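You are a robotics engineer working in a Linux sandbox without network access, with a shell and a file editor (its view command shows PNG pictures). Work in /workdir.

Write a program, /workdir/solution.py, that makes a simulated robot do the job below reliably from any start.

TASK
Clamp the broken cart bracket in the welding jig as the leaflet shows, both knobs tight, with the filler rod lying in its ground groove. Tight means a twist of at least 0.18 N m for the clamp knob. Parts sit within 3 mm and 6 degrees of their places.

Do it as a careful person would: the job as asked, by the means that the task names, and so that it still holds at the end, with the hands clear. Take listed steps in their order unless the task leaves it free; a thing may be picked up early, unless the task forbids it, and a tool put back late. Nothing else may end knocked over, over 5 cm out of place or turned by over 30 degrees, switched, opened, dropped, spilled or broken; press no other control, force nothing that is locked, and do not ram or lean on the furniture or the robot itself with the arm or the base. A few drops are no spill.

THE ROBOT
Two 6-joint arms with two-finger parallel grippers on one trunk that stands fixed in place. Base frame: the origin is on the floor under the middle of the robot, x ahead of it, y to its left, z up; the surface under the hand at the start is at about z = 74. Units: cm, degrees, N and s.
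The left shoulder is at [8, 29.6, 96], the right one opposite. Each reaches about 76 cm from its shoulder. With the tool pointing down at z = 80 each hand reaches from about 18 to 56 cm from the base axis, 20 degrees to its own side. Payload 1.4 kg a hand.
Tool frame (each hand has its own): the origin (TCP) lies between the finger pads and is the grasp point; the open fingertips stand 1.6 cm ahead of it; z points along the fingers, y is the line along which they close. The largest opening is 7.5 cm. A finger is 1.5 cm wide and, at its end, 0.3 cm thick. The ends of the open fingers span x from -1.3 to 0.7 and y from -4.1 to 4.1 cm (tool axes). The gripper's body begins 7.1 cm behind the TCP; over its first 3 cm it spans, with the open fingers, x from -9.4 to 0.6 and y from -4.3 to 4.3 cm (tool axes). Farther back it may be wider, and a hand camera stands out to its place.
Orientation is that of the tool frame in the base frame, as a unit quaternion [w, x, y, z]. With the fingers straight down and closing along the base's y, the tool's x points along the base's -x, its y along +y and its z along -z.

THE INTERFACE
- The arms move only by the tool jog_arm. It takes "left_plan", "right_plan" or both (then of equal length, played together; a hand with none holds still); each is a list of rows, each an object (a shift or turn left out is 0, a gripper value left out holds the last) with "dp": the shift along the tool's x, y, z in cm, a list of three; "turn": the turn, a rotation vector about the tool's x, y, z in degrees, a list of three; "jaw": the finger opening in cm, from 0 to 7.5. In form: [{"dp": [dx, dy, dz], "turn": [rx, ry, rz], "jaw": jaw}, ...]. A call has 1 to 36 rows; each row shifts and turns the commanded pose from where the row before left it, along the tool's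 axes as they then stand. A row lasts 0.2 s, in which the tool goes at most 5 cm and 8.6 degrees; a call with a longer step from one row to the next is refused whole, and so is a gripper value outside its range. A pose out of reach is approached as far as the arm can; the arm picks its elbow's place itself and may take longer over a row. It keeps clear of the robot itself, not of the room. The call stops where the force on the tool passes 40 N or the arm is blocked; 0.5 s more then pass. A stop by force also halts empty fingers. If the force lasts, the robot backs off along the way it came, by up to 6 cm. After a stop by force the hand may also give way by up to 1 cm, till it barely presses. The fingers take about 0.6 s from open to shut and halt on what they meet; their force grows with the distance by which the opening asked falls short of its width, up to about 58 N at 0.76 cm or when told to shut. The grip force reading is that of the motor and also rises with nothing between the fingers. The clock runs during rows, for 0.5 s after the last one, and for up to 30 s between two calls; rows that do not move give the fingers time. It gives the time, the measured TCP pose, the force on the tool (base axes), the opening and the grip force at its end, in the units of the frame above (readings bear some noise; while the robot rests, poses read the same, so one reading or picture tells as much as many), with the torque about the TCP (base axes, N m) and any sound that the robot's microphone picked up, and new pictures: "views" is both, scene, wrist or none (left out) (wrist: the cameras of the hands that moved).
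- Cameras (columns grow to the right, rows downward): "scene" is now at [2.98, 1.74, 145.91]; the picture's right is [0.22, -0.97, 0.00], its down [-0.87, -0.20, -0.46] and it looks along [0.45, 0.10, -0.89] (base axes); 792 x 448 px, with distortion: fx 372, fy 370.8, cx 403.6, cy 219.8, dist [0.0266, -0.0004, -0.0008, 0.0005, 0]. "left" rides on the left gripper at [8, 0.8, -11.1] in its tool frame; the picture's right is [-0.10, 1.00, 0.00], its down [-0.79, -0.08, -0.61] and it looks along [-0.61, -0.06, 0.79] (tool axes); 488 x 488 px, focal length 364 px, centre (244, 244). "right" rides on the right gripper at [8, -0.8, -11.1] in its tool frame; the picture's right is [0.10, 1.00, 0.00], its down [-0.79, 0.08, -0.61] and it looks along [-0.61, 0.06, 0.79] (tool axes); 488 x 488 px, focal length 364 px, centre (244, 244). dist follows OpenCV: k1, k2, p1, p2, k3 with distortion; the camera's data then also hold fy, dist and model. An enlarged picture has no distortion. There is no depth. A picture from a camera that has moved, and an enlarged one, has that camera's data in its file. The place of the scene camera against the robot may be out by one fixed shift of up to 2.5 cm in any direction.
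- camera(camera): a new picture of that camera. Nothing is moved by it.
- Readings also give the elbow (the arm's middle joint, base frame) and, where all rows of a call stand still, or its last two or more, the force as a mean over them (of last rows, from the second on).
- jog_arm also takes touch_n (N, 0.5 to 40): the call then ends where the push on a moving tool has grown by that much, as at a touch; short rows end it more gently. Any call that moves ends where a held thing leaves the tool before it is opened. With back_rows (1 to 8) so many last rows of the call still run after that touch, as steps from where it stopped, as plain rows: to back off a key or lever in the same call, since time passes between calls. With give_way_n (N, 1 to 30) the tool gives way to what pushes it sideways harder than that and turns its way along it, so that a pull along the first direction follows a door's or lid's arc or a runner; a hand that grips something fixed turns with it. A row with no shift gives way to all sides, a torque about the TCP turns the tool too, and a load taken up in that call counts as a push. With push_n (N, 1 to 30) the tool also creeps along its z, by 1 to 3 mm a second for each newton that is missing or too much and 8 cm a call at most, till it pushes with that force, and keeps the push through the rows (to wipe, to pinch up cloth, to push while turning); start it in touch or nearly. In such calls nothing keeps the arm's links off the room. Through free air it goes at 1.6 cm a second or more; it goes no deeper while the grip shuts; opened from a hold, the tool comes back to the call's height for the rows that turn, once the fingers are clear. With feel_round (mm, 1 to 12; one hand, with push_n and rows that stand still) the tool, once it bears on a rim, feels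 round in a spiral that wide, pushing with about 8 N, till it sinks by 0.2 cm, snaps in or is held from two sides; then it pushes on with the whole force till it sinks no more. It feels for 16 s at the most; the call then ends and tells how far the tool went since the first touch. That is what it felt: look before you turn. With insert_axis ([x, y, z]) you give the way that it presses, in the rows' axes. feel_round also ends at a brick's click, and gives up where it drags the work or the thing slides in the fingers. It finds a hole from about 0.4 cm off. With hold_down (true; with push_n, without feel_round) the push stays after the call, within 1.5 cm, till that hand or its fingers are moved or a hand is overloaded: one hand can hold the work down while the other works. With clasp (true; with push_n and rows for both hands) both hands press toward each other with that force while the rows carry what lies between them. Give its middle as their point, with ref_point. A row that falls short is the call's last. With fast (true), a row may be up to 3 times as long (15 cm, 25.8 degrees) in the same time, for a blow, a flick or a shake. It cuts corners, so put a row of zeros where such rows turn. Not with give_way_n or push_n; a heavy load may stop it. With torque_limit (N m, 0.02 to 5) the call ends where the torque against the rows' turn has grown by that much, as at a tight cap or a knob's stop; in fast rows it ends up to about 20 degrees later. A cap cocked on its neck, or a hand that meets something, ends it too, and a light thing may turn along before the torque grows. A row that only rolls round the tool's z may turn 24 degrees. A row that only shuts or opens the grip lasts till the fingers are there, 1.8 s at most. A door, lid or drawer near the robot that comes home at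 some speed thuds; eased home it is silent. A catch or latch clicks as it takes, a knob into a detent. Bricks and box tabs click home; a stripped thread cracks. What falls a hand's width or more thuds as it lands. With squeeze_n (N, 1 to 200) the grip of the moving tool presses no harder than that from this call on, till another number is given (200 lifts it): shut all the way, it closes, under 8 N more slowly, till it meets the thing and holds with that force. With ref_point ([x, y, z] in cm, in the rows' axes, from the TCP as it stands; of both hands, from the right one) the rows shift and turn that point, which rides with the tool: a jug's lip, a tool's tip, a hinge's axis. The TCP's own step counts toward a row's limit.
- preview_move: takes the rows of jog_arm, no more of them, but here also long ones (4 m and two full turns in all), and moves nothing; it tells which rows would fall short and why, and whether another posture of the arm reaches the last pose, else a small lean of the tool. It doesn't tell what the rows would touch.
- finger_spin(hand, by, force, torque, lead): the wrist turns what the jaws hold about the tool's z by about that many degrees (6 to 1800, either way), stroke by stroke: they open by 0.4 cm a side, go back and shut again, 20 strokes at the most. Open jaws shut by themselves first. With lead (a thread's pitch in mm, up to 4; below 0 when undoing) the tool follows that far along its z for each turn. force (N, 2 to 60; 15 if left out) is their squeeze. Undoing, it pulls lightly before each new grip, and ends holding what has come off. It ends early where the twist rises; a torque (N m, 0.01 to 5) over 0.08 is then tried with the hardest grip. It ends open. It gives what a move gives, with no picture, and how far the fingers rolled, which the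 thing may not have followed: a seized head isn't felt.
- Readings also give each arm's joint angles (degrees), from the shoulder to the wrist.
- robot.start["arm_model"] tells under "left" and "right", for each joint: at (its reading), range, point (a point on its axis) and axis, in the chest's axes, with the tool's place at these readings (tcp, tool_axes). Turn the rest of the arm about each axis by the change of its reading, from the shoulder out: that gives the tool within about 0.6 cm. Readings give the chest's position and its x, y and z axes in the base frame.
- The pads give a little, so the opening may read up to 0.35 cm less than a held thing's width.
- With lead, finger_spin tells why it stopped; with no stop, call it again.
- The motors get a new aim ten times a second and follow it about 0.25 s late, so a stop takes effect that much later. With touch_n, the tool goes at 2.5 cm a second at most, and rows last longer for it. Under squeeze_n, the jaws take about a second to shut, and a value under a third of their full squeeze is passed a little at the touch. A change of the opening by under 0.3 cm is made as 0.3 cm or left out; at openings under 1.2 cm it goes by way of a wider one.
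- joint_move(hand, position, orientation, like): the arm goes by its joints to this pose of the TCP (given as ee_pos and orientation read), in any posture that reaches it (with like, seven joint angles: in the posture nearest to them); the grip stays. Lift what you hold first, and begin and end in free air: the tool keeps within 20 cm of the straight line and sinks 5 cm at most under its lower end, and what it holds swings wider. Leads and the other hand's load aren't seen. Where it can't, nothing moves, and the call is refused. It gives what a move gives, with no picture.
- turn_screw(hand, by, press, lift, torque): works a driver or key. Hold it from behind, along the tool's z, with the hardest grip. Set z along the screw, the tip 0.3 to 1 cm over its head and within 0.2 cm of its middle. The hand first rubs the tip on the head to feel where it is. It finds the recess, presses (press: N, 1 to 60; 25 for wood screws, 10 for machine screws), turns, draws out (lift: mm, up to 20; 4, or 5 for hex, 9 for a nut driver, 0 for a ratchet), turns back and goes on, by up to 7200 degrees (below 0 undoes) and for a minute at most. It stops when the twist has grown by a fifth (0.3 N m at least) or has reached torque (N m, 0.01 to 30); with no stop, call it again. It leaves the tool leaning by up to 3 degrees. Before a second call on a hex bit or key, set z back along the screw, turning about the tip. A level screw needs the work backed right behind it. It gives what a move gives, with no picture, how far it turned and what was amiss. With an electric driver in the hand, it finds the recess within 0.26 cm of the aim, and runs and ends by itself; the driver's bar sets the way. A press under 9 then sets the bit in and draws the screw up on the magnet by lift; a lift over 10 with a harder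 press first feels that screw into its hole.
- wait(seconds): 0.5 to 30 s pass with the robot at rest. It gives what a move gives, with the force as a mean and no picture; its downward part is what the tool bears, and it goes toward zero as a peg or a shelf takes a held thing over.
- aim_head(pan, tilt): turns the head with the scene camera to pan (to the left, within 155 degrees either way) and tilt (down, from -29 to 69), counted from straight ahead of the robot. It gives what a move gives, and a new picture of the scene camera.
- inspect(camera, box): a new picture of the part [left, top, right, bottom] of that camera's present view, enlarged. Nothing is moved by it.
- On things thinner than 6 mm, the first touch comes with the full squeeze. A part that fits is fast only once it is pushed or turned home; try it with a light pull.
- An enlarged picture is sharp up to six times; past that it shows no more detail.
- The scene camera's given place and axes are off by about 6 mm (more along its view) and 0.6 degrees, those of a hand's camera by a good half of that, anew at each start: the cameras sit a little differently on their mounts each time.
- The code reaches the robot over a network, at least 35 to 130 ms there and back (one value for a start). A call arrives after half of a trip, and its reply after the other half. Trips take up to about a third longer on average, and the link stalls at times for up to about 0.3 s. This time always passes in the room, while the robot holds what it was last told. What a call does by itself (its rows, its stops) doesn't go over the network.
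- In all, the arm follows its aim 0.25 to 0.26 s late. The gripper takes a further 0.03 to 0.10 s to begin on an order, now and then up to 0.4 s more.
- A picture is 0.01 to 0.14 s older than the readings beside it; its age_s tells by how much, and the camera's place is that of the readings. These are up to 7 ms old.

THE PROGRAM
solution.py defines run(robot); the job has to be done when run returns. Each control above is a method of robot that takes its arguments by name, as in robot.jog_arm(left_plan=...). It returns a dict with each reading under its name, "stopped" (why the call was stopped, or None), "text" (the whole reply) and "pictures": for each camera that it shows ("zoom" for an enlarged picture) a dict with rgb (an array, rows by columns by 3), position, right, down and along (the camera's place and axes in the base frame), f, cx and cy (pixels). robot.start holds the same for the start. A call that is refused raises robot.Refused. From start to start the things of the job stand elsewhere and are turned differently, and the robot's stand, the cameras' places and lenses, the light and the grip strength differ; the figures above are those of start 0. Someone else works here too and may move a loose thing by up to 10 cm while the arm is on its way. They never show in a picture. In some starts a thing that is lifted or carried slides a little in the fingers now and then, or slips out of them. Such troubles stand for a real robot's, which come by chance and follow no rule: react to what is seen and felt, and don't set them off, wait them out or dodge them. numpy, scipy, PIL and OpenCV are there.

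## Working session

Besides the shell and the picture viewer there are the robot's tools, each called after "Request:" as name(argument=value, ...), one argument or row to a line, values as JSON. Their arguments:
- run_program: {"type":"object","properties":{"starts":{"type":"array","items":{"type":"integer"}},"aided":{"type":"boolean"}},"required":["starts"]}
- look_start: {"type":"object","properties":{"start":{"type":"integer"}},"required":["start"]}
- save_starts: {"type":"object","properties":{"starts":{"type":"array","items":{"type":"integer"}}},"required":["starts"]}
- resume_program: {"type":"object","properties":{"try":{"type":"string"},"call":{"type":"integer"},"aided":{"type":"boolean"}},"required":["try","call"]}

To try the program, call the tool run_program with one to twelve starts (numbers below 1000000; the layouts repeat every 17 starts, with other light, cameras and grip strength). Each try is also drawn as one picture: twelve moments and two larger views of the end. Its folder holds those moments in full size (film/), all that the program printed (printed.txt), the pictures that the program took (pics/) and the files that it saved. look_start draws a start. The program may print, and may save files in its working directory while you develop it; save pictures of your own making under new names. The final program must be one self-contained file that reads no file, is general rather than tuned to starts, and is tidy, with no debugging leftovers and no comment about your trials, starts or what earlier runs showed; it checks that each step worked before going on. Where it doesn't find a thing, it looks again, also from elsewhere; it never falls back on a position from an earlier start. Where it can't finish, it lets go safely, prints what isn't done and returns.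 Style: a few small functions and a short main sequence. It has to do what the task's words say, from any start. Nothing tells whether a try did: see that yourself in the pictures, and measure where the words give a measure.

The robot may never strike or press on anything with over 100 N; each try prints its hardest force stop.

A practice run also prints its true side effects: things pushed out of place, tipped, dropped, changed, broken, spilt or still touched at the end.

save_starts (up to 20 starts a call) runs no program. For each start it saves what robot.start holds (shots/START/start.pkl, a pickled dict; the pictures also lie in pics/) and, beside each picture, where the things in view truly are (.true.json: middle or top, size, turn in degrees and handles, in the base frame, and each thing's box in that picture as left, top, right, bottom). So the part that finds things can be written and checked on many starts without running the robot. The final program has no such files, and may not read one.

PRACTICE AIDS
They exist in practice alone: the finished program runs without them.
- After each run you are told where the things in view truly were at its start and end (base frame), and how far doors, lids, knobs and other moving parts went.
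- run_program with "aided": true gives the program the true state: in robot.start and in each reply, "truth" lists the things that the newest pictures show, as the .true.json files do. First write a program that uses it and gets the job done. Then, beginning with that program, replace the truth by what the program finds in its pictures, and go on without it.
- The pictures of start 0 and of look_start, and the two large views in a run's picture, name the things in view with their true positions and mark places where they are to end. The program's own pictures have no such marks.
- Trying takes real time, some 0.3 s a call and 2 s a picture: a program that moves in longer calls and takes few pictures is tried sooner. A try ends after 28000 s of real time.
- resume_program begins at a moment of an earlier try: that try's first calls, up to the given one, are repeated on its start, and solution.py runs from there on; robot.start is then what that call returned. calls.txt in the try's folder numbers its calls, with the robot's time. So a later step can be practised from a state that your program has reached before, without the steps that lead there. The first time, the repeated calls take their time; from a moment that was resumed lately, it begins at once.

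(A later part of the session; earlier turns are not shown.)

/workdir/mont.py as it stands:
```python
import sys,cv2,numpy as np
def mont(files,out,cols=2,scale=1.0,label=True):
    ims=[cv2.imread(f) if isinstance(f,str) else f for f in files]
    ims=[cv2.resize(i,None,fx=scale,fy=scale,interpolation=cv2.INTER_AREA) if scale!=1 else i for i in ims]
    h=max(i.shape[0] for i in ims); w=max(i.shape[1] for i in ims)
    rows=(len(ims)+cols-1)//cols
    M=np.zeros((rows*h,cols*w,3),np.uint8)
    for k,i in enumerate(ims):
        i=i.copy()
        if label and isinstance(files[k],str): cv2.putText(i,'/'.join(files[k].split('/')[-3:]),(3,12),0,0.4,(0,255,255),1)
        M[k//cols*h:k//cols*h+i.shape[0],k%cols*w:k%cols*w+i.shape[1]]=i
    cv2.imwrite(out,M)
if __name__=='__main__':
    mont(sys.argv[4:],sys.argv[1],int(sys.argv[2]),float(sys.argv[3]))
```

```bash
cd /workdir; ls runs/047_start1005 runs/047_start1005/film; cat runs/047_start1005/printed.txt
```

```text
runs/047_start1005:
calls.txt
film
film.png
pics
printed.txt
solution.py

runs/047_start1005/film:
00_0s.png
01_41s.png
02_88s.png
03_136s.png
04_199s.png
05_279s.png
06_397s.png
07_581s.png
08_798s.png
09_935s.png
10_1097s.png
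11_1243s.png
Done.
```

View /workdir/runs/047_start1005/film.png

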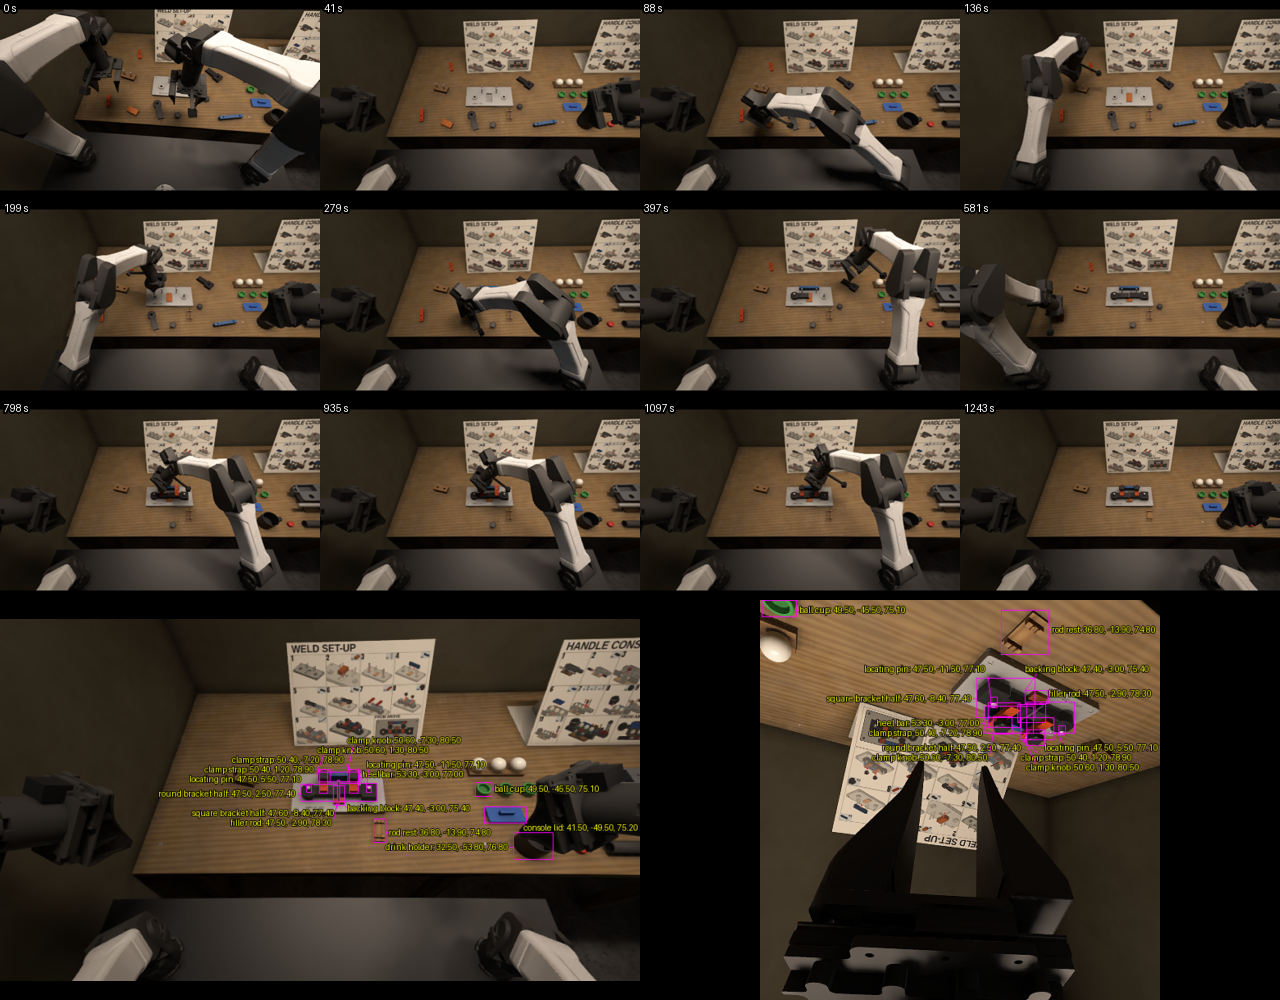

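```bash
cd /workdir; head -5 runs/047_start1005/calls.txt | cut -c1-250; grep -c . runs/047_start1005/calls.txt; grep -il "left the tool" runs/047_*/calls.txt; ls runs/047_start1005/pics/*.png | tail -12; ls runs/047_start1005/pics/*zoom.png | wc -l; ls runs/047_start1005/pics/*zoom.png | xargs -n1 basename | tr '\n' ' ' | sed 's/_zoom.png//g'
```

```text
1 0.1 s camera
2 0.2 s camera
3 3.3 s jog_arm
4 6.5 s jog_arm
5 7.6 s aim_head
787
runs/047_start1005/pics/811_zoom.png
runs/047_start1005/pics/816_right.png
runs/047_start1005/pics/819_right.png
runs/047_start1005/pics/825_right.png
runs/047_start1005/pics/826_zoom.png
runs/047_start1005/pics/828_right.png
runs/047_start1005/pics/830_right.png
runs/047_start1005/pics/832_right.png
runs/047_start1005/pics/834_right.png
runs/047_start1005/pics/840_zoom.png
runs/047_start1005/pics/841_zoom.png
runs/047_start1005/pics/842_zoom.png
111
007 008 009 010 011 012 033 054 055 056 057 076 096 097 098 099 100 101 102 121 146 147 148 149 150 151 152 169 191 192 193 194 195 196 197 215 236 237 238 239 240 241 242 257 280 281 282 283 284 285 286 305 306 307 308 309 324 339 354 392 393 394 395 396 424 443 444 445 446 447 448 449 475 476 477 478 499 500 501 502 503 531 548 549 550 551 552 553 554 568 585 586 587 588 589 590 591 608 698 699 700 701 716 808 809 810 811 826 840 841 842 
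```

```bash
cd /workdir; P=runs/047_start1005/pics; python3 mont.py /tmp/m.png 2 0.9 $P/585_zoom.png $P/586_zoom.png $P/587_zoom.png $P/840_zoom.png; sed -n '385,480p' runs/047_start1005/calls.txt | awk '{printf "%s:%s ", $1, substr($4,1,3)}'
```

```text
385:ins 386:jog 387:cam 388:jog 389:cam 390:jog 391:jog 392:jog 393:jog 394:jog 395:jog 396:jog 397:cam 398:jog 399:jog 400:pre 401:jog 402:jog 403:ins 404:ins 405:ins 406:ins 407:ins 408:ins 409:ins 410:pre 411:pre 412:pre 413:pre 414:pre 415:jog 416:cam 417:jog 418:cam 419:jog 420:jog 421:jog 422:pre 423:jog 424:cam 425:jog 426:jog 427:jog 428:jog 429:jog 430:jog 431:pre 432:jog 433:jog 434:ins 435:ins 436:ins 437:ins 438:pre 439:pre 440:pre 441:pre 442:pre 443:jog 444:cam 445:jog 446:cam 447:jog 448:jog 449:jog 450:pre 451:jog 452:jog 453:jog 454:pre 455:jog 456:jog 457:ins 458:ins 459:ins 460:ins 461:ins 462:pre 463:pre 464:pre 465:jog 466:cam 467:pre 468:pre 469:pre 470:jog 471:cam 472:pre 473:jog 474:jog 475:pre 476:pre 477:pre 478:jog 479:cam 480:jog 
```

View /tmp/m.png

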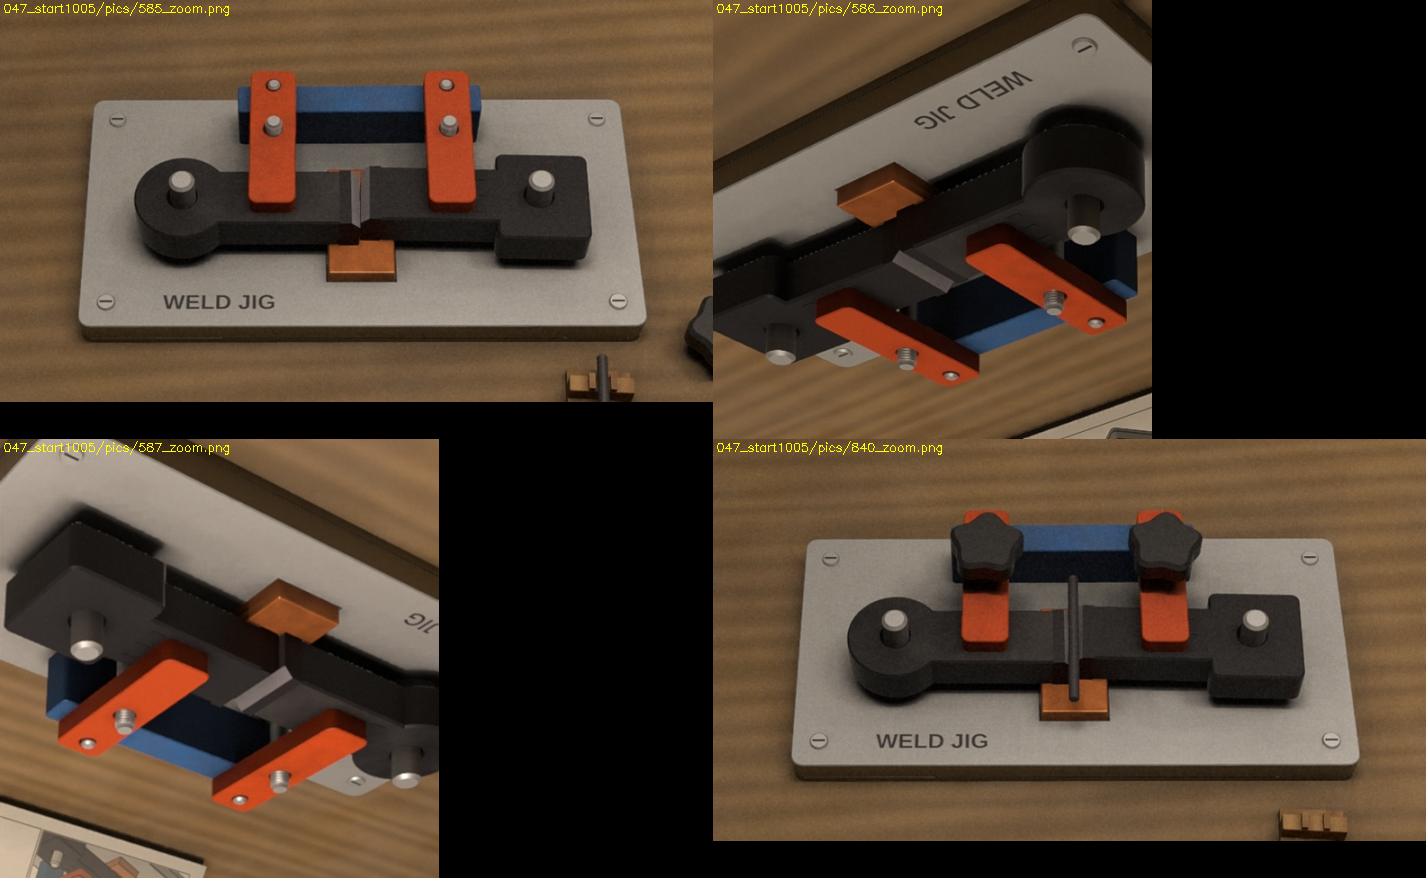

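```bash
cd /workdir; P=runs/047_start1005/pics; ls $P/*.png | xargs -n1 basename | awk -F_ '$1>=449 && $1<=535' | tr '\n' ' '; python3 mont.py /tmp/m.png 4 0.6 $(ls $P/*.png | awk -F/ '{split($NF,a,"_"); if (a[1]>=455 && a[1]<=531 && (a[2]!="zoom.png" || a[1]==499)) print}' | head -16)
```

```text
449_zoom.png 456_left.png 458_left.png 465_left.png 475_zoom.png 476_zoom.png 477_zoom.png 478_zoom.png 485_right.png 488_right.png 499_zoom.png 500_zoom.png 501_zoom.png 502_zoom.png 503_zoom.png 508_left.png 513_left.png 522_right.png 524_right.png 530_right.png 531_zoom.png 533_right.png 535_right.png 
```

View /tmp/m.png

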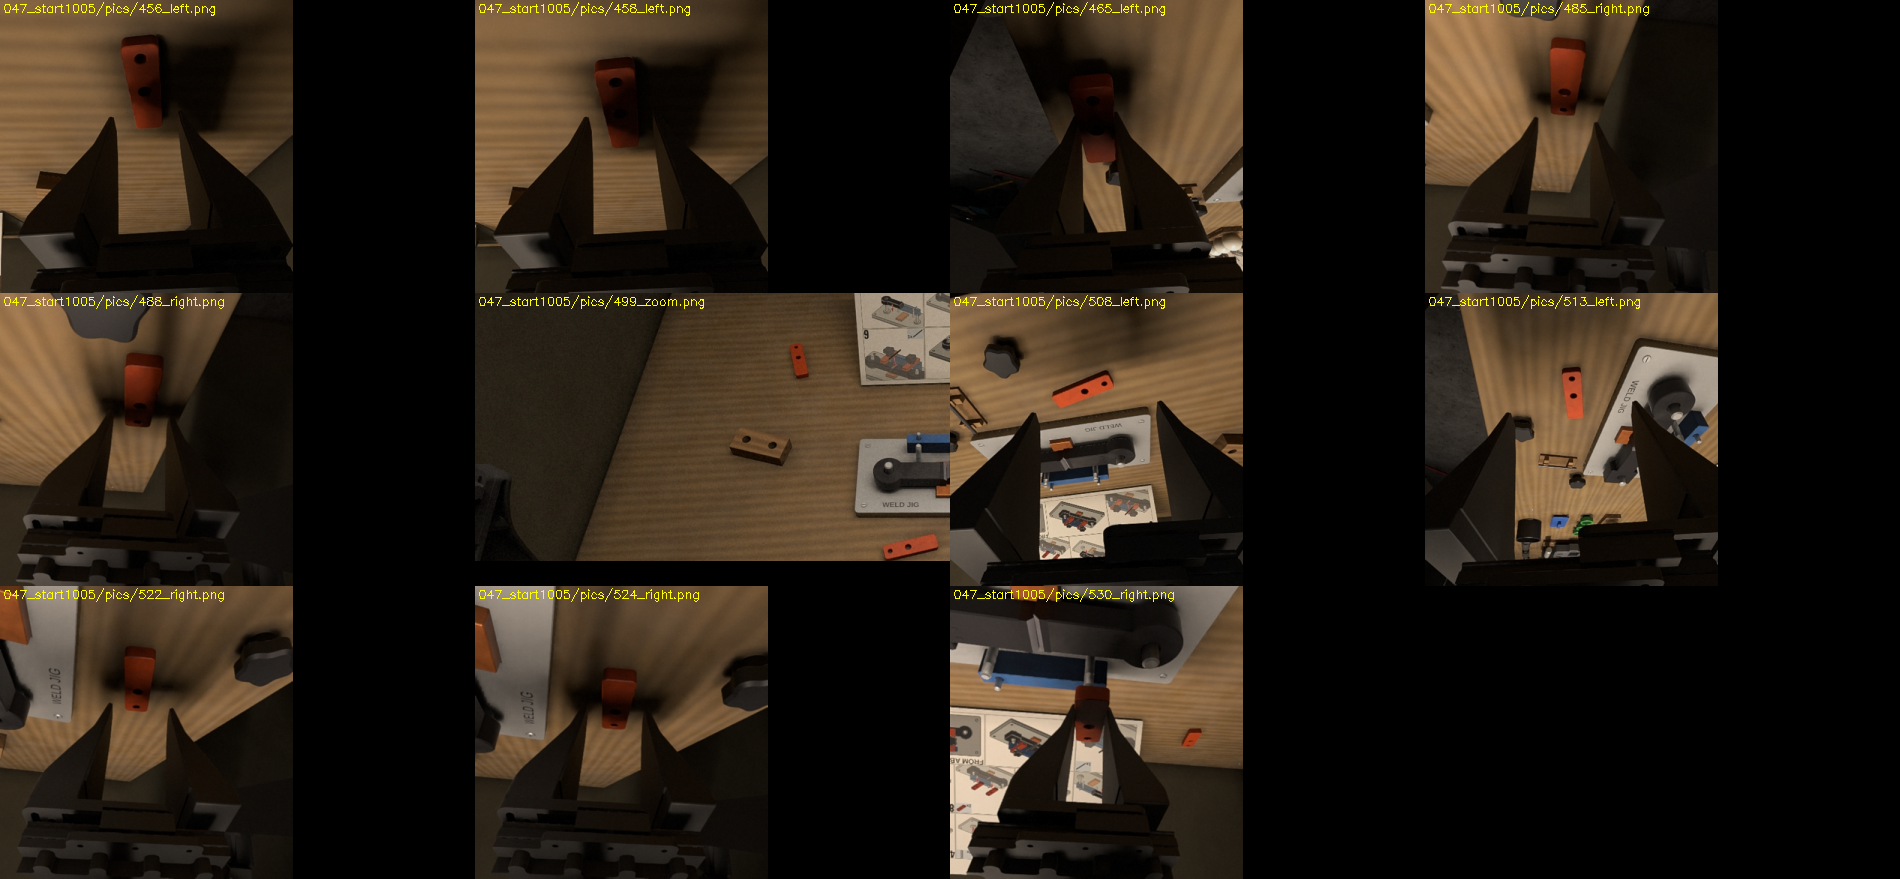

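```bash
cd /workdir; P=runs/047_start1005/pics; python3 - <<'E'
import cv2,numpy as np
P='runs/047_start1005/pics/'
a=cv2.imread(P+'585_zoom.png')[60:260,240:570]; b=cv2.imread(P+'586_zoom.png')[230:450,90:488]; c=cv2.imread(P+'587_zoom.png')[210:430,40:438]
a=cv2.resize(a,None,fx=3.5,fy=3.5,interpolation=cv2.INTER_CUBIC)
bc=cv2.resize(np.hstack([b,c]),None,fx=2,fy=2,interpolation=cv2.INTER_CUBIC)
W=max(a.shape[1],bc.shape[1]); pad=lambda i:np.pad(i,((0,0),(0,W-i.shape[1]),(0,0)))
cv2.imwrite('/tmp/m.png',np.clip(np.vstack([pad(a),pad(bc)])*1.35,0,255).astype(np.uint8))
E
```

```text
(no output)
```

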